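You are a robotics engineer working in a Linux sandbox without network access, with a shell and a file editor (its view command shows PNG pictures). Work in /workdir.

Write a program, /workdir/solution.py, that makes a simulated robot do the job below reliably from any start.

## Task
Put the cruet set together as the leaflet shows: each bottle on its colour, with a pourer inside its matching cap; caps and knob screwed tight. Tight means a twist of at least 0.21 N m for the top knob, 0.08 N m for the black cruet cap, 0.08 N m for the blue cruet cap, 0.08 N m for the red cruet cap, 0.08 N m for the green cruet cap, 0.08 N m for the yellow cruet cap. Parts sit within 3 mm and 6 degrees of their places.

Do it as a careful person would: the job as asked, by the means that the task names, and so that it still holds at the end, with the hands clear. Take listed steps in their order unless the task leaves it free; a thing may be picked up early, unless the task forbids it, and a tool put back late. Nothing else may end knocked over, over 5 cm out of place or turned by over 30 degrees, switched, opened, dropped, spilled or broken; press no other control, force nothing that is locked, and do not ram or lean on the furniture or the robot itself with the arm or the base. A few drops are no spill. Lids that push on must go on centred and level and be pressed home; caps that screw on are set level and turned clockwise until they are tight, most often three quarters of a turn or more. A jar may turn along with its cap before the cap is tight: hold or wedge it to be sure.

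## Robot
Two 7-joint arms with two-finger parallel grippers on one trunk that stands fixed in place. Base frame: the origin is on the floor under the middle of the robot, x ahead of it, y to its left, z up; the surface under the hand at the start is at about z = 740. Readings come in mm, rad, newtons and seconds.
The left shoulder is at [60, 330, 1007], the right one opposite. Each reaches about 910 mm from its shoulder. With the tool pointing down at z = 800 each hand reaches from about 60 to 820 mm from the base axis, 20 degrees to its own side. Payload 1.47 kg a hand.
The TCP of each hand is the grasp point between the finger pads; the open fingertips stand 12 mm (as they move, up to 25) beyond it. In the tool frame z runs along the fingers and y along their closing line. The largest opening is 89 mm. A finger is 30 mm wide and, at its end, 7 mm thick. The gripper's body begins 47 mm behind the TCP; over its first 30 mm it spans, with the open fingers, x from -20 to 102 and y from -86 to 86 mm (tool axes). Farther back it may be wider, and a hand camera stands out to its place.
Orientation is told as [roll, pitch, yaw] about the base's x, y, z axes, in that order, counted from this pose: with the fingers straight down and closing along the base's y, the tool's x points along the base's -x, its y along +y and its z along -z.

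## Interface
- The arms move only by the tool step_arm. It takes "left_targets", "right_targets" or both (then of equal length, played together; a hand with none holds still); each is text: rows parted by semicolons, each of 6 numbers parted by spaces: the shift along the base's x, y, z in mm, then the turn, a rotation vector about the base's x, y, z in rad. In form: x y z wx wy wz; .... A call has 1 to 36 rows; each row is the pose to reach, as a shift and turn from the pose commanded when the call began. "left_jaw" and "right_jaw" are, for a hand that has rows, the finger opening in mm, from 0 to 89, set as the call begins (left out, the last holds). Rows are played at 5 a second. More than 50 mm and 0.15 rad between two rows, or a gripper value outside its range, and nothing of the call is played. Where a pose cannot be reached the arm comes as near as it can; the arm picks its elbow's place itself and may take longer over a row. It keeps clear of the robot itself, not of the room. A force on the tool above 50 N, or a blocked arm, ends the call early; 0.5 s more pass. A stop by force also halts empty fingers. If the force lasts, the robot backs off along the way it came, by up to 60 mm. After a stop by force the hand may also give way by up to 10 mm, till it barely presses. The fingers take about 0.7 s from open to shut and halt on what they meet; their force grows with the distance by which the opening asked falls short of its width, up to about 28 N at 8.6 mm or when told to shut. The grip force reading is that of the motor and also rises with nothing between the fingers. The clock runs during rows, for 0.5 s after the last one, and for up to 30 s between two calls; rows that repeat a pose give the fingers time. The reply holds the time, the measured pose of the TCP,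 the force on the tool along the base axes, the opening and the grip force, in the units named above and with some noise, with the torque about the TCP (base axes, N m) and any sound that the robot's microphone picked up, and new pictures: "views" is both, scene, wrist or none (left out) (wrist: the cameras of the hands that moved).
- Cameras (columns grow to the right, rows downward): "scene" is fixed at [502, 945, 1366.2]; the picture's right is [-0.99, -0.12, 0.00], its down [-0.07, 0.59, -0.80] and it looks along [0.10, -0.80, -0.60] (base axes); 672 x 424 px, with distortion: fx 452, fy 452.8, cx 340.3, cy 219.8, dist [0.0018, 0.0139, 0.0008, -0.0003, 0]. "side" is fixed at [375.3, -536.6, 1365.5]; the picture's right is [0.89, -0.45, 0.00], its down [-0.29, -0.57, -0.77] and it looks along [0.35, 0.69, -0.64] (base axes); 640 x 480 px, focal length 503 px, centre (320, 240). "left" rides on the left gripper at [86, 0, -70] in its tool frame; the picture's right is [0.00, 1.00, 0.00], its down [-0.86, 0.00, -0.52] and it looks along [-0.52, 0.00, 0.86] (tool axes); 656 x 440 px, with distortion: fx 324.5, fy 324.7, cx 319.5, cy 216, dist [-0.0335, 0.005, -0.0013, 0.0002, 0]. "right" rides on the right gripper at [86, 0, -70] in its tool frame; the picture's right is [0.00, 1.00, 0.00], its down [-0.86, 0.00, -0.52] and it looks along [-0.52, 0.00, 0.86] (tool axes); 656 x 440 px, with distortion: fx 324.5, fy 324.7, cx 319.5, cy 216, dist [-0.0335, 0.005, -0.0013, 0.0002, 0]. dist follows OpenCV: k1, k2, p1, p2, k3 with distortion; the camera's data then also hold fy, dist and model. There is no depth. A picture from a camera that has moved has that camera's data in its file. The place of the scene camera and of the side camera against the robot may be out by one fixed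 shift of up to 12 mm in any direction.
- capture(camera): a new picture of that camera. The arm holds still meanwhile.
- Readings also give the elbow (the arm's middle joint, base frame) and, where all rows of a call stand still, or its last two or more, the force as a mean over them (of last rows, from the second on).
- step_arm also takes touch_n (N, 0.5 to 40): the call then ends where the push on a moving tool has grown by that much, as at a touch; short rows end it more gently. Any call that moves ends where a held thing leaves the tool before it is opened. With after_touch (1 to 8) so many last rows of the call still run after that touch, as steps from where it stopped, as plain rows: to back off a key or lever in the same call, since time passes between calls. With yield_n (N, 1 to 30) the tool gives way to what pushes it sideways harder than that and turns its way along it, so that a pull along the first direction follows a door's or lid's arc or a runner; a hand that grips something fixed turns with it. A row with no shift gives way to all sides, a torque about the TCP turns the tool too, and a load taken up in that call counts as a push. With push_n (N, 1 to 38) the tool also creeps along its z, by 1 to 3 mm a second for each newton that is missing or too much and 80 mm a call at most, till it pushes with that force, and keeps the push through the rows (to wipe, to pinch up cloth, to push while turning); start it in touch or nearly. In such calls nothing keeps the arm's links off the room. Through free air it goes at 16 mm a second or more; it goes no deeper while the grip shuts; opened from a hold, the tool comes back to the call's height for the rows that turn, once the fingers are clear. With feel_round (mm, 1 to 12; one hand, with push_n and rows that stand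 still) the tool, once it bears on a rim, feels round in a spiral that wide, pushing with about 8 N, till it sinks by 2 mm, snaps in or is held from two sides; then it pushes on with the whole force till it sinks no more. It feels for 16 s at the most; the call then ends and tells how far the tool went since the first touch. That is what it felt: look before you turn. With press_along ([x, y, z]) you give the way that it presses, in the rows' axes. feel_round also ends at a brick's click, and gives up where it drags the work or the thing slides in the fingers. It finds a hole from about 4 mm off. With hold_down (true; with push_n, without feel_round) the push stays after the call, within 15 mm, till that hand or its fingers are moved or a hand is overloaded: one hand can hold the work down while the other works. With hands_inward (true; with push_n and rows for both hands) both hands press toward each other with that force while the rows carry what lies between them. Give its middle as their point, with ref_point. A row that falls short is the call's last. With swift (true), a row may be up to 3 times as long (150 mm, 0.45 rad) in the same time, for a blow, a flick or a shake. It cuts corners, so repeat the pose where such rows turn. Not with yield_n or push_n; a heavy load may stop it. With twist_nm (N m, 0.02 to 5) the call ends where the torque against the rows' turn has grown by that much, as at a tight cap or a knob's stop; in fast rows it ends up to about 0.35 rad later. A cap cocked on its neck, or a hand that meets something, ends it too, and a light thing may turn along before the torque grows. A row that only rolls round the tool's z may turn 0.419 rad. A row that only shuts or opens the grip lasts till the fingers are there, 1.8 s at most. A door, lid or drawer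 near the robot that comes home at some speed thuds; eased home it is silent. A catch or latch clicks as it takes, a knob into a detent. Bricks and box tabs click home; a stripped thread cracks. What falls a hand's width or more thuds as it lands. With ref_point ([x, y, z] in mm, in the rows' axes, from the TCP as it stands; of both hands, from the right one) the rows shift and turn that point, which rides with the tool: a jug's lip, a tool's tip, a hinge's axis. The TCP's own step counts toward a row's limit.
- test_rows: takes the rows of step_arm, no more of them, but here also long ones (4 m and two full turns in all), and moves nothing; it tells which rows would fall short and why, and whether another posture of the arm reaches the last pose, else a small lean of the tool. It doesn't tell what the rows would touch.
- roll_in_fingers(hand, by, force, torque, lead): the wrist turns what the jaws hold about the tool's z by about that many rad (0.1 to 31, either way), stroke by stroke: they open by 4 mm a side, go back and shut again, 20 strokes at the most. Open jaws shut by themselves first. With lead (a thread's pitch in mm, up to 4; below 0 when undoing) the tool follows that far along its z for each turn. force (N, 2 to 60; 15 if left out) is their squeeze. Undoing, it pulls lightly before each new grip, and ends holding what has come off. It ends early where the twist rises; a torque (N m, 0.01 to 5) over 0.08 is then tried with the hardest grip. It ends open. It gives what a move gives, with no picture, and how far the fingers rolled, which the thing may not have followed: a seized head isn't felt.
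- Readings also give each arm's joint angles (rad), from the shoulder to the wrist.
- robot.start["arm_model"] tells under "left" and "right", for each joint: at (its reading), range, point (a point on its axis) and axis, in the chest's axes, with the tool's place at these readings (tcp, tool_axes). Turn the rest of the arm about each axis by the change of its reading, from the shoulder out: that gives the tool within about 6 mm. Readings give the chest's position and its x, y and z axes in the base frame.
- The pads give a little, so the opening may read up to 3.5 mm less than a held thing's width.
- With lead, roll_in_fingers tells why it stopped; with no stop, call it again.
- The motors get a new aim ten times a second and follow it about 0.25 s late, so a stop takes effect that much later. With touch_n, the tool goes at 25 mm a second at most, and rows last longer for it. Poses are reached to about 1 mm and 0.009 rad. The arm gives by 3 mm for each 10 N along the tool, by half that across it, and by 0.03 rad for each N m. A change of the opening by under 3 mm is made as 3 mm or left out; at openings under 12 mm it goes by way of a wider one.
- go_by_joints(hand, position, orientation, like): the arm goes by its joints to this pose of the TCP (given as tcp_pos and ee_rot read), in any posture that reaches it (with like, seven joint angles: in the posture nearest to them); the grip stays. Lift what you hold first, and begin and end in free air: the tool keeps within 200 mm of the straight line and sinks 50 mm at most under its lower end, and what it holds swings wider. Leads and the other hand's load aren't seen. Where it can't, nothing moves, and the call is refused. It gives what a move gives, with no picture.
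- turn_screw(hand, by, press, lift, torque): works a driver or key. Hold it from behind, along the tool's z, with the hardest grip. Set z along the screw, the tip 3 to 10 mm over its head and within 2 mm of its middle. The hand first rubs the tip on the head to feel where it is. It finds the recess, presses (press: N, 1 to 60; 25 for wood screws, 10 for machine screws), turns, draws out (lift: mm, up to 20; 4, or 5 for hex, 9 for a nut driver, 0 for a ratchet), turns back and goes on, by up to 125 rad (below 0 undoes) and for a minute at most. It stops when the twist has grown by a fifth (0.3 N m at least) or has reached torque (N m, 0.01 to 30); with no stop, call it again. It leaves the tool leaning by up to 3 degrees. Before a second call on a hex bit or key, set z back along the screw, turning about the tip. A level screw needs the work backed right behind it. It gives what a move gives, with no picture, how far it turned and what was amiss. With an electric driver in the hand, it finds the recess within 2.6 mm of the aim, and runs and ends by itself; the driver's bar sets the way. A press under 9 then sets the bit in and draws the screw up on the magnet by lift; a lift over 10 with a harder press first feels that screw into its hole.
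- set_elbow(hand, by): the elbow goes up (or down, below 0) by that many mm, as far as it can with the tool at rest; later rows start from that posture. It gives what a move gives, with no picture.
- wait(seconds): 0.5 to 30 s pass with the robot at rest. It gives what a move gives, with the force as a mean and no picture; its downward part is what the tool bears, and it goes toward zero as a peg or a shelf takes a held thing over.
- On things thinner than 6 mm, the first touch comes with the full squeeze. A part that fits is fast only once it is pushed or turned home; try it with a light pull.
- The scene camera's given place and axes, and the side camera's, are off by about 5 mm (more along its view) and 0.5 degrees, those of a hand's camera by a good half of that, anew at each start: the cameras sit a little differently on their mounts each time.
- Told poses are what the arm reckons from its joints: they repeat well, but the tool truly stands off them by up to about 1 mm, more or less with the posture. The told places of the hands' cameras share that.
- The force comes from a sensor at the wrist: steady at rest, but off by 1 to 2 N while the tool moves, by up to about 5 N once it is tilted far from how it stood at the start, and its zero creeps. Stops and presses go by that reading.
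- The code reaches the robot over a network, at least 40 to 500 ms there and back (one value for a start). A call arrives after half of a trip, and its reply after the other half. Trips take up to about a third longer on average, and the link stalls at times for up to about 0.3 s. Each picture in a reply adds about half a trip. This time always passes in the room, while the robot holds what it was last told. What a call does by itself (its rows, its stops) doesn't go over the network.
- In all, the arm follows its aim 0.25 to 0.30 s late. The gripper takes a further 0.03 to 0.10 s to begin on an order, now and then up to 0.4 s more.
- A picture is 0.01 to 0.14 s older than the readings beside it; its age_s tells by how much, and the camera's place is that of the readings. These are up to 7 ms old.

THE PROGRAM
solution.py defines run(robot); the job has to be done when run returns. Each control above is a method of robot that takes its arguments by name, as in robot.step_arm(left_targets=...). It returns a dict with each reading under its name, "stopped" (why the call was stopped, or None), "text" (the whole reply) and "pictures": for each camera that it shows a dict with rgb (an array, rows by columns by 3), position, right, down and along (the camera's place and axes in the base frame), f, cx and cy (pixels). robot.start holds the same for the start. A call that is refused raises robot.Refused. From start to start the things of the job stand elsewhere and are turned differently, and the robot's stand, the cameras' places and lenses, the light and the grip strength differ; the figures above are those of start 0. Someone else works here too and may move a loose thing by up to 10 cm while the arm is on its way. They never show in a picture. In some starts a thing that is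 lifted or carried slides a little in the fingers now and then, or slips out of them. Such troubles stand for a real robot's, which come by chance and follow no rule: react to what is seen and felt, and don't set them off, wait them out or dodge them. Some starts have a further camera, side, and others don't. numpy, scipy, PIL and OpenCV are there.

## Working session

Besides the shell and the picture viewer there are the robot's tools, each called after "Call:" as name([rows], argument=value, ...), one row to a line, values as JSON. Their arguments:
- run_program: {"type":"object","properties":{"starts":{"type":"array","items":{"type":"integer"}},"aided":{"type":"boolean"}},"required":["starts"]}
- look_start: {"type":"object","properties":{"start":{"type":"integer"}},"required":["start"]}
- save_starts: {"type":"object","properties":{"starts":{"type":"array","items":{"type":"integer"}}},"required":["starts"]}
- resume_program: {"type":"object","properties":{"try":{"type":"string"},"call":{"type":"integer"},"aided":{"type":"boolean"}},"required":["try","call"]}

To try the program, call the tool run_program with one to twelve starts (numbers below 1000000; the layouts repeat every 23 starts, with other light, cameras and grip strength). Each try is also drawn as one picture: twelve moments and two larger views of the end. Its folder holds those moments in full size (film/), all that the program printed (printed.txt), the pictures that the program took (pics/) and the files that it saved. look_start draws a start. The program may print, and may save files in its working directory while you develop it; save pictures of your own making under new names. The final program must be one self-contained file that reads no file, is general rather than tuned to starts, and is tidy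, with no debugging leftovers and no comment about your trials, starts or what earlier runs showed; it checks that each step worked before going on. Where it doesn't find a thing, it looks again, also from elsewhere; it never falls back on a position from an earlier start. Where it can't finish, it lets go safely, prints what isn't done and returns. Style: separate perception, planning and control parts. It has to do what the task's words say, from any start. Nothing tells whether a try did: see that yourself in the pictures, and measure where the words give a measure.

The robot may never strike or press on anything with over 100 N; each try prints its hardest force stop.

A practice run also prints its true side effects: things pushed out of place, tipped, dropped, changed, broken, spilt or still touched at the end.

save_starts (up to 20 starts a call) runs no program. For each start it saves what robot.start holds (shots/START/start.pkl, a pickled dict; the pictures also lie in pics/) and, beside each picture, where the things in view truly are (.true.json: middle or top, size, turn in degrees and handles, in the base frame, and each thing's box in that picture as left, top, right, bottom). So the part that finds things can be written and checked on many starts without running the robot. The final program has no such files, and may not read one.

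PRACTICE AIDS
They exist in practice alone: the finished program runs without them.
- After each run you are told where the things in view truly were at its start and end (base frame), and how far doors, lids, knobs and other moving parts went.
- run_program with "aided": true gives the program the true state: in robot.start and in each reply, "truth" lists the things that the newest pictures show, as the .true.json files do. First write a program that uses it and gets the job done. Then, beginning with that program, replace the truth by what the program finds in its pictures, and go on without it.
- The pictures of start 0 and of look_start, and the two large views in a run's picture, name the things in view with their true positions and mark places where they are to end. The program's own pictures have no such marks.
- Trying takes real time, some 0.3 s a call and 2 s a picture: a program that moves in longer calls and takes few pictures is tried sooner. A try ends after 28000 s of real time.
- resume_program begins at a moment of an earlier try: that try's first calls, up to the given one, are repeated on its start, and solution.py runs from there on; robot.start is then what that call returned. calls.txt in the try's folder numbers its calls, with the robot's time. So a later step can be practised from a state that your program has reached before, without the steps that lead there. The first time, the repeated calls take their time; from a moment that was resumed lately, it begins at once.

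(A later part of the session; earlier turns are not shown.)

View /workdir/tmp/a.png

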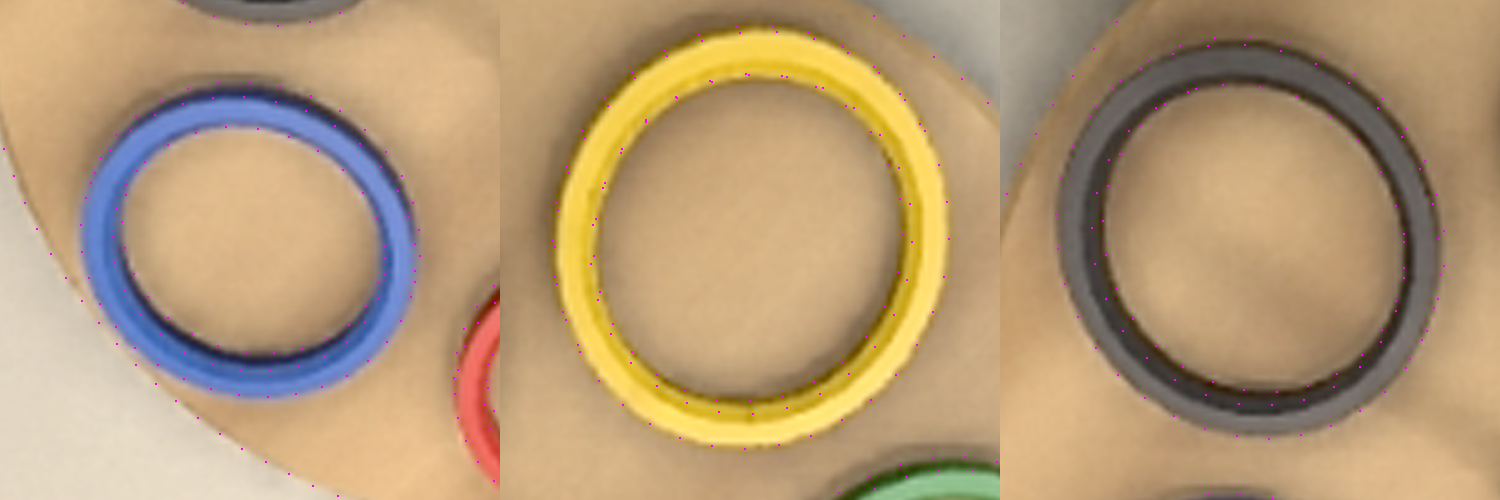

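```bash
cd /workdir && ls -la . src dev data tmp | head -150 && cat src/00_head.py src/10_catalogue.py
```

```text
.:
total 44
drwxr-xr-x 10 agent agent 4096 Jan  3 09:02 .
drwxr-xr-x 22 root  root  4096 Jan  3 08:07 ..
drwxr-xr-x  2 agent agent 4096 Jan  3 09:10 data
drwxr-xr-x  2 agent agent 4096 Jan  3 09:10 dev
drwxr-xr-x  2 agent agent 4096 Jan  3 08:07 pics
drwxr-xr-x 31 agent agent 4096 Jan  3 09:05 runs
drwxr-xr-x 14 agent agent 4096 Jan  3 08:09 shots
-rw-r--r--  1 agent agent 3706 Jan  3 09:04 solution.py
drwxr-xr-x  2 agent agent 4096 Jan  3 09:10 src
drwxr-xr-x  3 agent agent 4096 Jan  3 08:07 start0
drwxr-xr-x  2 agent agent 4096 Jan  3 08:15 tmp

data:
total 257996
drwxr-xr-x  2 agent agent     4096 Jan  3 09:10 .
drwxr-xr-x 10 agent agent     4096 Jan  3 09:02 ..
-rw-r--r--  1 agent agent     3374 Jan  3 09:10 cal.pkl
-rw-r--r--  1 agent agent 13903085 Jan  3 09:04 s0.pkl
-rw-r--r--  1 agent agent 13903085 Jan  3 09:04 s1.pkl
-rw-r--r--  1 agent agent 17378944 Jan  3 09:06 s10.pkl
-rw-r--r--  1 agent agent 17378944 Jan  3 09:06 s11.pkl
-rw-r--r--  1 agent agent 13903085 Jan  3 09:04 s2.pkl
-rw-r--r--  1 agent agent 17378944 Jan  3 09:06 s23.pkl
-rw-r--r--  1 agent agent 17378944 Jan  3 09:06 s24.pkl
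-rw-r--r--  1 agent agent 17378944 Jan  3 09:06 s25.pkl
-rw-r--r--  1 agent agent 17378944 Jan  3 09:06 s26.pkl
-rw-r--r--  1 agent agent 13903085 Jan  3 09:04 s3.pkl
-rw-r--r--  1 agent agent 17378944 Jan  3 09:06 s4.pkl
-rw-r--r--  1 agent agent 17378944 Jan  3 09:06 s5.pkl
-rw-r--r--  1 agent agent 17378944 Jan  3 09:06 s6.pkl
-rw-r--r--  1 agent agent 17378944 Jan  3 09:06 s7.pkl
-rw-r--r--  1 agent agent 17378944 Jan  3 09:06 s8.pkl
-rw-r--r--  1 agent agent 17378944 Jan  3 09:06 s9.pkl

dev:
total 92
drwxr-xr-x  2 agent agent 4096 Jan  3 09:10 .
drwxr-xr-x 10 agent agent 4096 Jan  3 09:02 ..
-rw-r--r--  1 agent agent 2652 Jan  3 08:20 base.py
-rw-r--r--  1 agent agent 2540 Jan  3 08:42 base2.py
-rw-r--r--  1 agent agent 2844 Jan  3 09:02 c1.py
-rw-r--r--  1 agent agent  593 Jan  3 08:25 crops.py
-rw-r--r--  1 agent agent 1203 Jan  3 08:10 e1.py
-rw-r--r--  1 agent agent  862 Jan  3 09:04 e10.py
-rw-r--r--  1 agent agent 1905 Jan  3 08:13 e2.py
-rw-r--r--  1 agent agent 2424 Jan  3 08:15 e3.py
-rw-r--r--  1 agent agent  848 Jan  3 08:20 e4.py
-rw-r--r--  1 agent agent 1773 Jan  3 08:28 e5.py
-rw-r--r--  1 agent agent  587 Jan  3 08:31 e6.py
-rw-r--r--  1 agent agent 1862 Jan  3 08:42 e7.py
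-rw-r--r--  1 agent agent  860 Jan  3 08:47 e8.py
-rw-r--r--  1 agent agent  592 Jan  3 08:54 e9.py
-rw-r--r--  1 agent agent 1287 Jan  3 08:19 geo.py
-rw-r--r--  1 agent agent 1985 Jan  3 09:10 lib.py
-rw-r--r--  1 agent agent  568 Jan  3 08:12 mont.py
-rw-r--r--  1 agent agent  641 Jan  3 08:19 pk.py
-rw-r--r--  1 agent agent  404 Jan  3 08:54 pp.py
-rw-r--r--  1 agent agent  680 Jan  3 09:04 sh.py
-rw-r--r--  1 agent agent 1465 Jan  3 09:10 t1.py

src:
total 32
drwxr-xr-x  2 agent agent  4096 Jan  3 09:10 .
drwxr-xr-x 10 agent agent  4096 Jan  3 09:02 ..
-rw-r--r--  1 agent agent  1700 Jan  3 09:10 00_head.py
-rw-r--r--  1 agent agent  7716 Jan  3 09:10 10_catalogue.py
-rw-r--r--  1 agent agent 10614 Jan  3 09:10 20_views.py

tmp:
total 16400
drwxr-xr-x  2 agent agent    4096 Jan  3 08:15 .
drwxr-xr-x 10 agent agent    4096 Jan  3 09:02 ..
-rw-r--r--  1 agent agent  701378 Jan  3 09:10 a.png
-rw-r--r--  1 agent agent 1354347 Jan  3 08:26 b.png
-rw-r--r--  1 agent agent 5106543 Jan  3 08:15 c.png
-rw-r--r--  1 agent agent 2185492 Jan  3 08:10 scenes_a.png
-rw-r--r--  1 agent agent 2172959 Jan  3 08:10 scenes_b.png
-rw-r--r--  1 agent agent 2542505 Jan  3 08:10 sides_a.png
-rw-r--r--  1 agent agent 2709004 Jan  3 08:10 sides_b.png
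"""Assembles the cruet set in the order of its leaflet.

The left hand fits every part. The right hand brings far parts within its reach and holds the
work while the knob and the caps are tightened. All things are found with the hand cameras.

Parts of this file: geometry, catalogue, perception, planning, control, the job.
Lengths are in mm, angles in rad, forces in N and torques in N m; places are in the base frame.
"""
from dataclasses import dataclass, field, replace
from itertools import product

import cv2
import numpy as np
from scipy import ndimage
from scipy.spatial.transform import Rotation

# --------------------------------------------------------------------------------------------
# Geometry
# --------------------------------------------------------------------------------------------

DEG = np.pi / 180
UP = np.array([0.0, 0.0, 1.0])
norm = np.linalg.norm


def wrap(angle, period=2 * np.pi):
    """The equivalent angle that is nearest to zero."""
    return (angle + period / 2) % period - period / 2


def level(heading):
    """The horizontal unit vector with this heading."""
    return np.stack([np.cos(heading), np.sin(heading), np.zeros_like(heading)], -1)


def heading_of(vector):
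    return np.arctan2(vector[1], vector[0])


def turned(rotation_vector):
    return Rotation.from_rotvec(rotation_vector).as_matrix()


def tilted(heading, tilt):
    """Axes whose z is tilted from the vertical toward a heading, with y level."""
    return turned(UP * heading) @ turned([0.0, tilt, 0.0])


def at_height(point, z):
    return np.array([point[0], point[1], z], float)


def apart(a, b):
    """Horizontal distance."""
    return np.hypot(a[0] - b[0], a[1] - b[1])


# --------------------------------------------------------------------------------------------
# Catalogue: the shapes of the kit and of the gripper
# --------------------------------------------------------------------------------------------

TABLE = 740.0
MAT = TABLE + 10.0
COLOURS = ("blue", "red", "green", "yellow", "black")  # anticlockwise round the stand
SLOT_RADIUS = 58.0
SLOT_ANGLE = 72 * DEG
SLOTS = SLOT_RADIUS * level(SLOT_ANGLE * np.arange(5))


class Shape:
    """A part made of parallel tubes; its own z runs from its foot to its top.

    tubes: (x, y, bottom, top, outer radius, inner radius)
    rims:  (x, y, z, radius) of the circles that show as edges
    rests: the tilts at which it can lie on a flat surface
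    """

    def __init__(self, name, tubes, rims, middle, rests=(0,), bevel=0.4, spacing=2.5):
        self.name, self.middle, self.bevel = name, middle, bevel
        self.rests = np.array(rests) * DEG
        self.tubes, self.rims = np.array(tubes, float), np.array(rims, float)
        self.height = self.tubes[:, 3].max()
        self.radius = (norm(self.tubes[:, :2], axis=1) + self.tubes[:, 4]).max()
        self.rim_points, outward = self.circles(self.rims, spacing)
        self.rim_tangents = np.cross(UP, outward)
        self.sections = np.array([(x, y, z, r) for x, y, low, high, r, _ in self.tubes if high - low > 7
                                  for z in np.linspace(low + 2, high - 2, int((high - low) / spacing) + 1)])
        hoops = [(x, y, z, r) for x, y, low, high, r, _ in self.tubes
                 for z in np.linspace(low, high, int((high - low) / 9) + 2)]
        self.skin = self.circles(hoops, 5.0)[0]

    @staticmethod
    def circles(circles, spacing):
        """Points on circles, and the outward direction at each."""
        outward = [level(np.linspace(0, 2 * np.pi, max(10, int(2 * np.pi * c[3] / spacing)), endpoint=False))
                   for c in circles]
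        return np.vstack([np.array(c[:3]) + c[3] * o for c, o in zip(circles, outward)]), np.vstack(outward)

    def hides(self, points, eye, swell):
        """Whether the shape, swollen by that much, lies between each point and the eye (own axes)."""
        x, y, low, high, outer, inner = self.tubes.T
        ray = (eye - points)[..., None]
        px, py, pz = points[..., 0, None] - x, points[..., 1, None] - y, points[..., 2, None]
        dx, dy, dz = ray[..., 0, :], ray[..., 1, :], ray[..., 2, :] + 1e-9
        a, b = np.clip((low - swell - pz) / dz, 0, 1), np.clip((high + swell - pz) / dz, 0, 1)
        first, last = np.minimum(a, b), np.maximum(a, b)
        nearest = np.clip(-(px * dx + py * dy) / (dx * dx + dy * dy + 1e-9), first, last)
        off = [np.hypot(px + t * dx, py + t * dy) for t in (nearest, first, last)]
        return ((last > first) & (off[0] < outer + swell) & (np.maximum(off[1], off[2]) > inner - swell)).any(-1)

    def outline(self, eyes):
        """Edge points, their tangents and whether they show, for each of several eyes (own axes)."""
        eyes = eyes[:, None]
        toward = (eyes - self.sections[:, :3]) * [1, 1, 0]
        bearing = np.arctan2(toward[..., 1], toward[..., 0])
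        spread = np.arccos(np.minimum(1, self.sections[:, 3] / (norm(toward, axis=-1) + 1e-9)))
        sides = [self.sections[:, :3] + self.sections[:, 3:] * level(bearing + s * spread) for s in (-1, 1)]
        points = np.concatenate([np.broadcast_to(self.rim_points, (len(eyes),) + self.rim_points.shape), *sides], 1)
        tangents = np.vstack([self.rim_tangents, np.tile(UP, (2 * len(self.sections), 1))])
        shows = ~self.hides(points, eyes, -self.bevel)
        shows[:, len(self.rim_points):] &= np.tile(spread > 0.5, 2)
        return points, tangents, shows


def on_axis(*rows):
    return [(0, 0, *row) for row in rows]


def on_slots(*rows):
    return [(x, y, *row) for x, y, _ in SLOTS for row in rows]


def sleeve_shape(name, length):
    return Shape(name, on_axis((0, length, 8.8, 0)),
                 on_axis((0, 8.8), (length, 8.8), (0, 4.7), (length, 4.7)), length / 2, (0, 90))


STAND = Shape("stand", on_axis((0, 16, 92, 0), (16, 150, 4, 0)) + on_slots((16, 22, 28.5, 22.5)),
              on_axis((15.5, 91.5)) + on_slots((16, 28.5), (21.6, 28.1), (21.6, 22.9), (16, 22.5)),
              16, bevel=0.6, spacing=5)
GUARD = Shape("guard", on_axis((0, 20, 12, 0)) + on_slots((0, 4, 27, 23.5)),
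              on_axis((20, 12), (20, 4.7)) + on_slots((0, 27), (4, 27), (4, 23.5), (0, 23.5)), 4, spacing=5)
SHORT_SLEEVE = sleeve_shape("short sleeve", 36)
LONG_SLEEVE = sleeve_shape("long sleeve", 66)
KNOB = Shape("knob", on_axis((0, 26, 16, 0)), on_axis((0, 16), (25, 15), (0, 4.7)), 13, (0, 90, 180), bevel=1.2)
BOTTLE = Shape("bottle", on_axis((0, 72, 21, 0), (72, 78, 16, 0), (78, 97, 11, 0)),
               on_axis((0.5, 20.5), (46, 21), (68, 21), (97, 11), (97, 7.8)), 57, (0, 90), bevel=0.7, spacing=3)
POURER = Shape("pourer", on_axis((0, 10.5, 7, 0), (10.5, 12.5, 10.5, 0), (12.5, 26, 5.5, 0)),
               on_axis((0, 7), (11.5, 10.5), (26, 5.5), (26, 3)), 11.5, (0, 73, 108, 180), spacing=1.8)
CAP = Shape("cap", on_axis((0, 33, 15.5, 0)), on_axis((0, 15.5), (32, 14.5), (0, 12.5)), 16.5, (0, 90, 180), bevel=1.2)


@dataclass(eq=False)
class Part:
    """A shape at a pose; origin is the middle of its foot."""
    shape: Shape
    origin: np.ndarray
    axes: np.ndarray = field(default_factory=lambda: np.eye(3))
    colour: str = ""
    score: float = 0.0

    @property
    def name(self):
        return f"{self.colour} {self.shape.name}".strip()

    @property
    def axis(self):
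        return self.axes[:, 2]

    @property
    def tilt(self):
        return np.arccos(np.clip(self.axes[2, 2], -1, 1))

    @property
    def heading(self):
        return heading_of(self.axes[:, 1]) - np.pi / 2

    @property
    def middle(self):
        return self.along(self.shape.middle)

    @property
    def top(self):
        return self.along(self.shape.height)

    def along(self, z):
        return self.origin + z * self.axis

    def to_base(self, points):
        return self.origin + points @ self.axes.T

    def to_own(self, points):
        return (points - self.origin) @ self.axes

    def skin(self):
        return self.to_base(self.shape.skin)

    def moved(self, shift=(0, 0, 0), turn=(0, 0, 0), about=None):
        about = self.middle if about is None else about
        rotation = turned(turn)
        return replace(self, origin=about + rotation @ (self.origin - about) + shift, axes=rotation @ self.axes)


def resting(shape, place, support, heading=0.0, tilt=0.0, colour=""):
    """The part that rests on a surface with its middle over a place."""
    axes = tilted(heading, tilt)
    drop = max((shape.middle - z) * np.cos(tilt) + tube[4] * np.sin(tilt) for tube in shape.tubes for z in tube[2:4])
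    return Part(shape, at_height(place, support + drop) - shape.middle * axes[:, 2], axes, colour)


def fingertip(opening):
    """How far the fingertips stand beyond the TCP."""
    return np.interp(opening, [20, 31, 42, 60, 75, 89], [25, 24.4, 23.3, 20.5, 16.8, 12])


def finger_boxes(opening):
    """The fingers and their links as boxes (x, x, y, y, z, z) in tool axes."""
    half, tip = opening / 2, fingertip(opening)
    one = [(-15, 15, half, half + 7, tip - 10, tip),
           (-15, 15, half, half + 12.5, tip - 38, tip - 10),
           (-15, 15, half + 1, half + 18, tip - 48, tip - 38),
           (-15, 15, half + 1, half + 28, tip - 56, tip - 48),
           (-15, 15, 0, half + 40, tip - 64, tip - 56),
           (-15, 15, 0, max(half + 50, 62), tip - 95, tip - 64)]
    return np.array(one + [(a, b, -d, -c, e, f) for a, b, c, d, e, f in one])
```

```bash
cd /workdir && cat src/20_views.py dev/lib.py dev/t1.py
```

```text
# --------------------------------------------------------------------------------------------
# Perception: pictures, and fitting shapes to their edges
# --------------------------------------------------------------------------------------------

def sample(image, pixels):
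    """The image's values at these pixels, zero outside it."""
    flat = pixels.reshape(-1, 2).astype(np.float32)
    rows = np.pad(flat, ((0, -len(flat) % 1024), (0, 0))).reshape(-1, 1024, 2)
    values = cv2.remap(image, rows, None, cv2.INTER_LINEAR) if len(flat) else np.zeros((0, 0) + image.shape[2:])
    return values.reshape((-1,) + image.shape[2:])[:len(flat)].reshape(pixels.shape[:-1] + image.shape[2:])


class Camera:
    """What has been learnt about a hand camera: how it sits on its mount and how it renders the table."""

    def __init__(self):
        self.shift, self.turn = np.zeros(3), np.zeros(3)  # tool axes; the turn is about the fingertips
        self.tint = np.ones(3)


class View:
    """A picture of a hand camera, with the pose of the tool that carried it."""
    PIVOT = np.array([10.0, 0.0, 15.0])

    def __init__(self, picture, tcp, tool_axes, opening, camera):
        self.picture, self.tcp, self.tool_axes, self.opening, self.camera = picture, tcp, tool_axes, opening, camera
        self.focal = np.array([picture["f"], picture.get("fy", picture["f"])])
        self.centre = np.array([picture["cx"], picture["cy"]])
        self.distortion = np.array(picture.get("dist", np.zeros(5)), float)
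        self.image = cv2.GaussianBlur((picture["rgb"] / camera.tint).astype(np.float32), (0, 0), 0.8)
        self.image /= max(np.percentile(self.image[:240:4, ::4, 1], 85), 1e-3)
        self._grain = None
        self.align()

    def align(self):
        """Sets the camera's pose from the told one and the mount's correction, and masks the fingers."""
        pivot = self.tcp + self.tool_axes @ self.PIVOT
        rotation = turned(self.tool_axes @ self.camera.turn)
        self.eye = pivot + rotation @ (self.picture["position"] - pivot) + self.tool_axes @ self.camera.shift
        self.axes = rotation @ np.array([self.picture[key] for key in ("right", "down", "along")]).T
        hidden = np.zeros(self.image.shape[:2], np.uint8)
        for box in finger_boxes(self.opening):
            if box[5] > -30:
                corners = np.array(list(product(*box.reshape(3, 2))))
                pixels = self.project(self.tcp + corners @ self.tool_axes.T)
                cv2.fillConvexPoly(hidden, cv2.convexHull(pixels.astype(np.int32)), 1)
        hidden[:1], hidden[-20:], hidden[:, :1], hidden[:, -1:] = 1, 1, 1, 1
        self.clear = 1 - cv2.dilate(hidden, np.ones((9, 9), np.uint8)).astype(np.float32)

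    def project(self, points):
        local = (points - self.eye) @ self.axes
        depth = np.maximum(local[..., 2], 1.0)
        x, y = np.clip(local[..., 0] / depth, -2, 2), np.clip(local[..., 1] / depth, -2, 2)
        k1, k2, p1, p2, k3 = self.distortion
        rr = x * x + y * y
        radial = 1 + rr * (k1 + rr * (k2 + rr * k3))
        bent = [x * radial + 2 * p1 * x * y + p2 * (rr + 2 * x * x), y * radial + p1 * (rr + 2 * y * y) + 2 * p2 * x * y]
        return np.stack(bent, -1) * self.focal + self.centre

    def sees(self, points, screens=()):
        """Whether points lie in the picture, behind neither the fingers nor any of these parts."""
        seen = sample(self.clear, self.project(points)) > 0.9
        for part in screens:
            seen &= ~part.shape.hides(part.to_own(points), part.to_own(self.eye), 1.0)
        return seen

    def colours(self, points):
        return sample(self.image, self.project(points))

    def normals(self, points, tangents):
        """Pixels of edge points, the edges' unit normals in the picture, and how little they are foreshortened."""
        pixels = self.project(points)
        along = self.project(points + 0.5 * tangents) - pixels
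        length = norm(along, axis=-1, keepdims=True) + 1e-9
        full = 0.5 * self.focal[0] / np.maximum((points - self.eye) @ self.axes[:, 2], 1)
        return pixels, along[..., ::-1] * [1, -1] / length, np.minimum(length[..., 0] / full, 1)

    @property
    def grain(self):
        """Edge direction at each pixel as cosine and sine of twice its angle, fading where it is flat."""
        if self._grain is None:
            tone = np.log(self.image + 0.15)
            tone = 1.5 * cv2.GaussianBlur(tone - tone.mean(2, keepdims=True), (0, 0), 0.8) + tone.mean(2, keepdims=True)
            gx, gy = (cv2.Sobel(tone, -1, *order, scale=0.125) for order in ((1, 0), (0, 1)))
            xx, yy, xy = (gx * gx).mean(2), (gy * gy).mean(2), (gx * gy).mean(2)
            floor = 0.015 ** 2 + 4 * np.median((xx + yy)[:240:3, ::3])
            self._grain = np.dstack([xx - yy, 2 * xy]) / (xx + yy + floor)[..., None]
        return self._grain

    def agreement(self, pixels, normals):
        """From 1, where the picture has an edge with this normal, to -1 where its edge runs across."""
        grain = sample(self.grain, pixels)
        nx, ny = normals[..., 0], normals[..., 1]
        return grain[..., 0] * (nx * nx - ny * ny) + grain[..., 1] * 2 * nx * ny

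    def edge_offsets(self, points, tangents, span):
        """For edge points: pixels to the picture's nearest edge, its weight, and pixels per mm of shift."""
        pixels, normals, fullness = self.normals(points, tangents)
        steps = np.arange(-span - 1, span + 1.1, 0.5)
        line = pixels[:, None] + steps[:, None] * normals[:, None]
        aside = normals[:, None, ::-1] * [1, -1]
        profile = sum(sample(self.image, line + k * aside) for k in (-1.2, 0, 1.2)) / 3
        slope = norm(profile[:, 2:] - profile[:, :-2], axis=2) / (profile.mean((1, 2))[:, None] + 0.15)
        before, here, after, steps = slope[:, :-2], slope[:, 1:-1], slope[:, 2:], steps[2:-2]
        merit = np.sqrt(here) * (here >= before) * (here > after) * np.exp(-(steps / span) ** 2)
        pick = np.arange(len(points)), merit.argmax(1)
        fine = 0.25 * (after - before)[pick] / np.maximum((2 * here - before - after)[pick], 1e-6)
        weight = (merit[pick] > 0) * fullness * here[pick] ** 2 / (here[pick] ** 2 + 0.06 ** 2)
        rate = np.stack([((self.project(points + e) - pixels) * normals).sum(1) for e in 0.1 * np.eye(3)], 1) / 0.1
        return steps[pick[1]] + np.clip(fine, -0.5, 0.5), weight, rate


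def screens_for(view, place, reach, parts):
    """Those of the parts that may hide something within reach of a place."""
    ray = view.eye - place
    near = []
    for part in parts:
        centre = part.along(part.shape.height / 2)
        share = np.clip((centre - place) @ ray / (ray @ ray), 0, 1)
        if norm(place + share * ray - centre) < reach + np.hypot(part.shape.radius, part.shape.height / 2):
            near.append(part)
    return near


def visible_edges(part, view, others=()):
    points, tangents, shows = part.shape.outline(part.to_own(view.eye)[None])
    points, tangents = part.to_base(points[0][shows[0]]), tangents[shows[0]] @ part.axes.T
    seen = view.sees(points, screens_for(view, part.middle, part.shape.radius + part.shape.height / 2, others))
    return points[seen], tangents[seen]


def edge_score(part, views, others=()):
    """How well the pictures bear out the part's edges, from about 0 to 1."""
    total = weight = 0.0
    for view in views:
        pixels, normals, fullness = view.normals(*visible_edges(part, view, others))
        total += fullness @ view.agreement(pixels, normals)
        weight += fullness.sum()
    return total / (weight + 8)


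def robust_solve(rates, offsets, weights, slack, so_far, scale):
    """The step that explains edge offsets, ignoring strays; slack is how far each unknown may go in all."""
    slack = np.maximum(slack, 1e-7)
    step = np.zeros(len(slack))
    for _ in range(4):
        w = 0.5 * weights / (1 + ((offsets - rates @ step) / scale) ** 2) ** 2
        step = np.linalg.solve((rates.T * w) @ rates + np.diag(slack ** -2.0),
                               rates.T @ (w * offsets) - so_far / slack ** 2)
    return step


def refine(part, views, slack, others=(), spans=(4, 3, 2, 2)):
    """Moves a part onto its edges; slack is its freedom to shift along and turn about x, y and z."""
    so_far = np.zeros(6)
    for span in spans:
        rows = []
        for view in views:
            points, tangents = visible_edges(part, view, others)
            if len(points):
                offsets, weights, rate = view.edge_offsets(points, tangents, span)
                rows.append(np.column_stack([offsets, weights, rate, np.cross(points - part.middle, rate)]))
        if not rows:
            break
        rows = np.vstack(rows)
        step = robust_solve(rows[:, 2:], rows[:, 0], rows[:, 1], np.array(slack, float), so_far, 0.7 * span)
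        so_far += step
        part = part.moved(step[:3], step[3:])
    return replace(part, score=edge_score(part, views, others))


def search(guesses, views, reach, pitch, others=()):
    """Slides each of several poses of one shape over a level grid; returns each at its best place."""
    shape = guesses[0].shape
    line = np.arange(-reach, reach + 1e-6, pitch)
    shifts = np.array([(x, y) for x in line for y in line if np.hypot(x, y) <= reach + pitch / 2], np.float32)
    origins, axes = np.array([g.origin for g in guesses]), np.array([g.axes for g in guesses])
    total, weight = np.zeros((len(guesses), len(shifts))), np.zeros(len(guesses))
    for view in views:
        points, tangents, shows = shape.outline(np.einsum("hi,hij->hj", view.eye - origins, axes))
        which, index = np.nonzero(shows)
        points = origins[which] + np.einsum("nij,nj->ni", axes[which], points[shows])
        tangents = np.einsum("nij,nj->ni", axes[which], tangents[index])
        seen = view.sees(points, screens_for(view, guesses[0].middle, shape.radius + shape.height / 2, others))
        which, points, tangents = which[seen], points[seen], tangents[seen]
        pixels, normals, fullness = (a.astype(np.float32) for a in view.normals(points, tangents))
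        rate = np.stack([view.project(points + e) - pixels for e in np.eye(3)[:2]], 1).astype(np.float32)
        votes = view.agreement(pixels[:, None] + shifts @ rate, normals[:, None])
        share = (which == np.arange(len(guesses))[:, None]) * fullness
        total += share @ votes
        weight += share.sum(1)
    scores = total / (weight[:, None] + 8)
    return [replace(g.moved((*shifts[s.argmax()], 0)), score=s.max()) for g, s in zip(guesses, scores)]


import glob,pickle,time,sys
for _f in sorted(glob.glob('/workdir/src/*.py')): exec(compile(open(_f).read(),_f,'exec'))
np.set_printoptions(precision=2,suppress=True,linewidth=160)
ALL=[23,24,25,26,4,5,6,7,8,9,10,11]; OLD=[0,1,2,3]
def shots(s): return pickle.load(open(f'/workdir/data/s{s}.pkl','rb'))
def mkview(d,cam): return View(d,d['tcp'],d['axes'],d['width'],cam)
def truths(S):
    T={}
    for d in S:
        for t in d['truth'] or []:
            T[(t['name'],tuple(np.round(np.array(t['centre'])/8)) if t['name']=='pourer' else 0)]=t
    out=[]
    for t in T.values():
        if not any(o['name']==t['name'] and norm(np.subtract(o['centre'],t['centre']))<4 for o in out): out.append(t)
    return out
def overlay(view,parts,centre=None,half=60,zoom=4,others=(),gamma=0.7):
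    im=np.clip(view.picture['rgb']/view.camera.tint/np.percentile(view.picture['rgb'][:240,:,1],90)*0.75,0,1)**gamma
    im=(255*im[...,::-1]).astype(np.uint8)
    if centre is None: c=np.array([328,220.]); size=(656*zoom,440*zoom)
    else: c=view.project(np.array(centre,float)); size=(int(2*half*zoom),)*2
    M=np.array([[zoom,0,size[0]/2-zoom*c[0]],[0,zoom,size[1]/2-zoom*c[1]]])
    out=cv2.warpAffine(im,M,size,flags=cv2.INTER_CUBIC)
    for p in parts:
        pts,_=visible_edges(p,view,[o for o in others if o is not p])
        for q in view.project(pts)@M[:,:2].T+M[:,2]:
            if 0<=q[0]<size[0]-1 and 0<=q[1]<size[1]-1: out[int(q[1]+.5-(zoom>2)*.5):int(q[1]+.5-(zoom>2)*.5)+1+(zoom>2),int(q[0]+.5-(zoom>2)*.5):int(q[0]+.5-(zoom>2)*.5)+1+(zoom>2)]=(255,0,255)
    return out
def sheet(ims,cols,name='a'):
    h=max(i.shape[0] for i in ims); w=max(i.shape[1] for i in ims)
    ims=[np.pad(i,((0,h-i.shape[0]),(0,w-i.shape[1]),(0,0))) for i in ims]
    while len(ims)%cols: ims.append(ims[0]*0)
    cv2.imwrite(f'/workdir/tmp/{name}.png',np.vstack([np.hstack(ims[i:i+cols]) for i in range(0,len(ims),cols)]))
def label(im,t): cv2.putText(im,t,(3,13),0,.45,(0,255,255),1); return im
exec(open('/workdir/dev/lib.py').read())
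def calib(stand,views,cam,slack,spans=(12,9,6,4,3,2,2)):
    so=np.zeros(12)
    for span in spans:
        rows=[]
        for v in views:
            p,t=visible_edges(stand,v); o,w,g=v.edge_offsets(p,t,span); piv=v.tcp+v.tool_axes@v.PIVOT
            rows.append(np.column_stack([o,w,g,np.cross(p-stand.middle,g),-g@v.tool_axes,-np.cross(p-piv,g)@v.tool_axes]))
        rows=np.vstack(rows); st=robust_solve(rows[:,2:],rows[:,0],rows[:,1],np.array(slack),so,0.7*span); so+=st
        stand=stand.moved(st[:3],st[3:6]); cam.shift+=st[6:9]; cam.turn+=st[9:]
        for v in views: v.align()
    return stand,np.sqrt(np.average(rows[:,0]**2,weights=rows[:,1]))
if __name__=='__main__':
  out={}
  for s in ALL:
    S=shots(s); cam=Camera(); C=[d for d in S if d['name']=='cal']; V=[mkview(d,cam) for d in C]
    t=[t for t in C[-1]['truth'] if 'stand' in t['name']][0]
    st=resting(STAND,t['centre'],TABLE,(t['yaw']-18)*DEG)
    st,r=calib(st,V,cam,[2,2,0,0,0,.02,3,3,3,.006,.006,.006])
    out[s]=(cam.shift,cam.turn,st.origin,st.axes)
    print(s,'told mount',(C[0]['position']-C[0]['tcp'])@C[0]['axes'],'shift',cam.shift,'turn',cam.turn/DEG,'err',st.origin[:2]-t['centre'][:2],round(wrap(st.heading-(t['yaw']-18)*DEG)/DEG,1),'rms %.2f score %.2f'%(r,edge_score(st,V)))
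    if s==5: sheet([overlay(V[0],[st],st.to_base(SLOTS[i]+[0,0,20]),50,5) for i in (0,3,4)],3)
  pickle.dump(out,open('/workdir/data/cal.pkl','wb'))
```

```bash
cd /workdir && cat dev/c1.py dev/e10.py dev/sh.py dev/pp.py
```

```text
import numpy as np, pickle, time
from scipy.spatial.transform import Rotation as Rot
D=np.radians
def tool(az,tilt):
    a=np.array([np.cos(az),np.sin(az),0]); up=np.array([0,0,1.])
    z=a*np.sin(tilt)-up*np.cos(tilt); x=a*np.cos(tilt)+up*np.sin(tilt)
    return np.c_[x,np.cross(z,x),z]
class Arm:
    def __init__(s,robot,h):
        s.r=robot; s.h=h; s.sh=np.array([60,330 if h=='left' else -330,1007.])
    def read(s,l):
        h=s.h; s.l=l; s.p=np.array(l[h+'_tcp_pos'],float); s.Q=Rot.from_euler('xyz',l[h+'_ee_rot']).as_matrix()@np.diag([-1.,1,-1]); s.w=l[h+'_width']; s.q=l[h+'_joint angles']; s.F=np.array(l[h+'_force']); s.T=np.array(l[h+'_wrist_torque'])
    def home(s):
        s.read(s.r.go_by_joints(hand=s.h,position=[430,s.sh[1],980],orientation=[0,0,3.14159],like=[0,0,0,2,0,1.3,0])); s.cp,s.cQ=s.p,s.Q; s.v=np.r_[s.p,0,0]
    def go(s,*wps,step=40,turn=0.14,jaw=None,hold=1,tag='',**kw):
        rows=[]; v=s.v
        for w in wps:
            w=np.array([a if b is None else b for a,b in zip(v,w)],float)
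            n=max(1,int(np.ceil(max(np.linalg.norm((w-v)[:3])/step,np.linalg.norm((w-v)[3:])/turn))))
            rows+=[v+(w-v)*i/n for i in range(1,n+1)]; v=w
        rows+=[v]*hold
        while rows:
            a={s.h+'_targets':'; '.join(' '.join('%.4f'%x for x in np.r_[v[:3]-s.cp,Rot.from_matrix(tool(*v[3:])@s.cQ.T).as_rotvec()]) for v in rows[:36])}
            if jaw is not None: a[s.h+'_jaw']=jaw
            l=s.r.step_arm(**a,**kw); s.read(l); s.v=rows[:36][-1]; s.cp,s.cQ=s.v[:3],tool(*s.v[3:]); rows=rows[36:]
            extra=[x for x in l['text'].split('\n') if not x.startswith(('t:','left_','right_','chest'))]
            print(tag,s.h,l['t'],s.p.tolist(),l[s.h+'_ee_rot'],'F',s.F.tolist(),'T',s.T.tolist(),'w',s.w,'q',np.round(s.q,2).tolist(),extra or '')
            if l['stopped'] or 'push_n' in kw or 'out of reach' in l['text']:
                s.cp,s.cQ=s.p,s.Q; y=s.Q[:,1]; az=np.arctan2(y[0],-y[1]); rad=np.arctan2(*(s.p-s.sh)[1::-1]); az=rad+(az-rad+np.pi)%(2*np.pi)-np.pi
                s.v=np.r_[s.p,az,np.arctan2(s.Q[2,0],-s.Q[2,2])]; break
        return l
    def rad(s,x,y): return np.arctan2(y-s.sh[1],x-s.sh[0])
    def shot(s,name):
        r=s.r.capture(camera=s.h); d=dict(r['pictures'][s.h]); d.update(name=name,hand=s.h,tcp=s.p,axes=s.Q,width=s.w,truth=r.get('truth'),q=s.q); SHOTS.append(d); return d
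    def cam(s,x,y,z,tilt,az=None,**kw):
        az=s.rad(x,y) if az is None else az
        return s.go((*(np.array([x,y,z])-tool(az,tilt)@[86,0,-70]),az,tilt),**kw)
SHOTS=[]
def truth(robot,cam='scene',show=None):
    r=robot.capture(camera=cam); T={}
    for t in r['truth']:
        T.setdefault(t['name'],[]).append(t)
        if show and any(k in t['name'] for k in show): print('   TRUTH',t['name'],t['centre'],t['yaw'],t['tilt'],t['foot_top_z'])
    return T
_log=open('log.txt','w')
def print(*a): _log.write(' '.join(map(str,a))+'\n'); _log.flush()
def run(robot):
    L,R=Arm(robot,'left'),Arm(robot,'right'); L.home(); R.home()
    for a in (L,R):
        a.go((380,a.sh[1],930,0,D(25)),jaw=0); a.shot('f0'); a.go([None]*5,jaw=89,hold=3); a.shot('f89')
    R.go((330,-520,950,R.rad(330,-520),0))
    for x,y,t in ((470,600,36),(670,600,33),(670,380,33),(470,380,36),(470,160,36),(670,160,33)):
        L.cam(x,y,1055,D(t)); L.shot('s')
    c=truth(robot)['cruet stand'][0]['centre']
    for k in (-135,-45,45,135):
        L.go((c[0],c[1],935,L.rad(*c[:2])+D(k),0),hold=2); L.shot('cal')
    L.go((330,520,950,L.rad(330,520),0))
    for x,y,t in ((470,-240,36),(690,-240,33),(690,-110,33),(470,-110,36),(470,20,36),(670,20,33)):
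        R.cam(x,y,1055,D(t)); R.shot('s')
    pickle.dump(SHOTS,open('shots.pkl','wb'))
import sys,cv2,numpy as np,pickle
# usage: sh.py out cols scale gamma file idx...
out,cols,sc,g=sys.argv[1],int(sys.argv[2]),float(sys.argv[3]),float(sys.argv[4])
S=pickle.load(open(sys.argv[5],'rb')); idx=[int(i) for i in sys.argv[6:]] or range(len(S))
ims=[]
for i in idx:
    im=S[i]['rgb'][...,::-1]
    im=(255*(im/255.)**g).astype(np.uint8)
    im=cv2.resize(im,(int(656*sc),int(440*sc)),interpolation=cv2.INTER_CUBIC if sc>1 else cv2.INTER_AREA)
    cv2.putText(im,'%d %s'%(i,S[i].get('name','')),(4,14),0,0.5,(0,255,255),1)
    ims.append(im)
while len(ims)%cols: ims.append(ims[0]*0)
cv2.imwrite(out,np.vstack([np.hstack(ims[i:i+cols]) for i in range(0,len(ims),cols)]))
import sys,re
out=''
for l in open(sys.argv[1]):
    l=l.rstrip()
    if 'TRUTH' in l:
        m=re.match(r'\s*TRUTH (.*?) \[(.*?)\] (\S+) (\S+) \[(.*?)\]',l)
        out+=' | %s %s y%s t%s'%(m[1].split()[-1],m[2].replace('.0','').replace(' ',''),m[3].replace('.0',''),m[4])
    else:
        l=re.sub(r'\[[-0-9., ]*, ([-0-9.]*)\] F',r'yaw \1 F',l).replace(', ',',')
        out+='\n'+l[:170]
print(out)
```

```bash
cd /workdir && python dev/sh.py tmp/a.png 3 1 0.8 data/s5.pkl 4 5 6 7 8 9 14 15 16 17 18 19 && python dev/sh.py tmp/b.png 2 1 0.8 data/s5.pkl 0 1 10 11
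```

```text
(no output)
```

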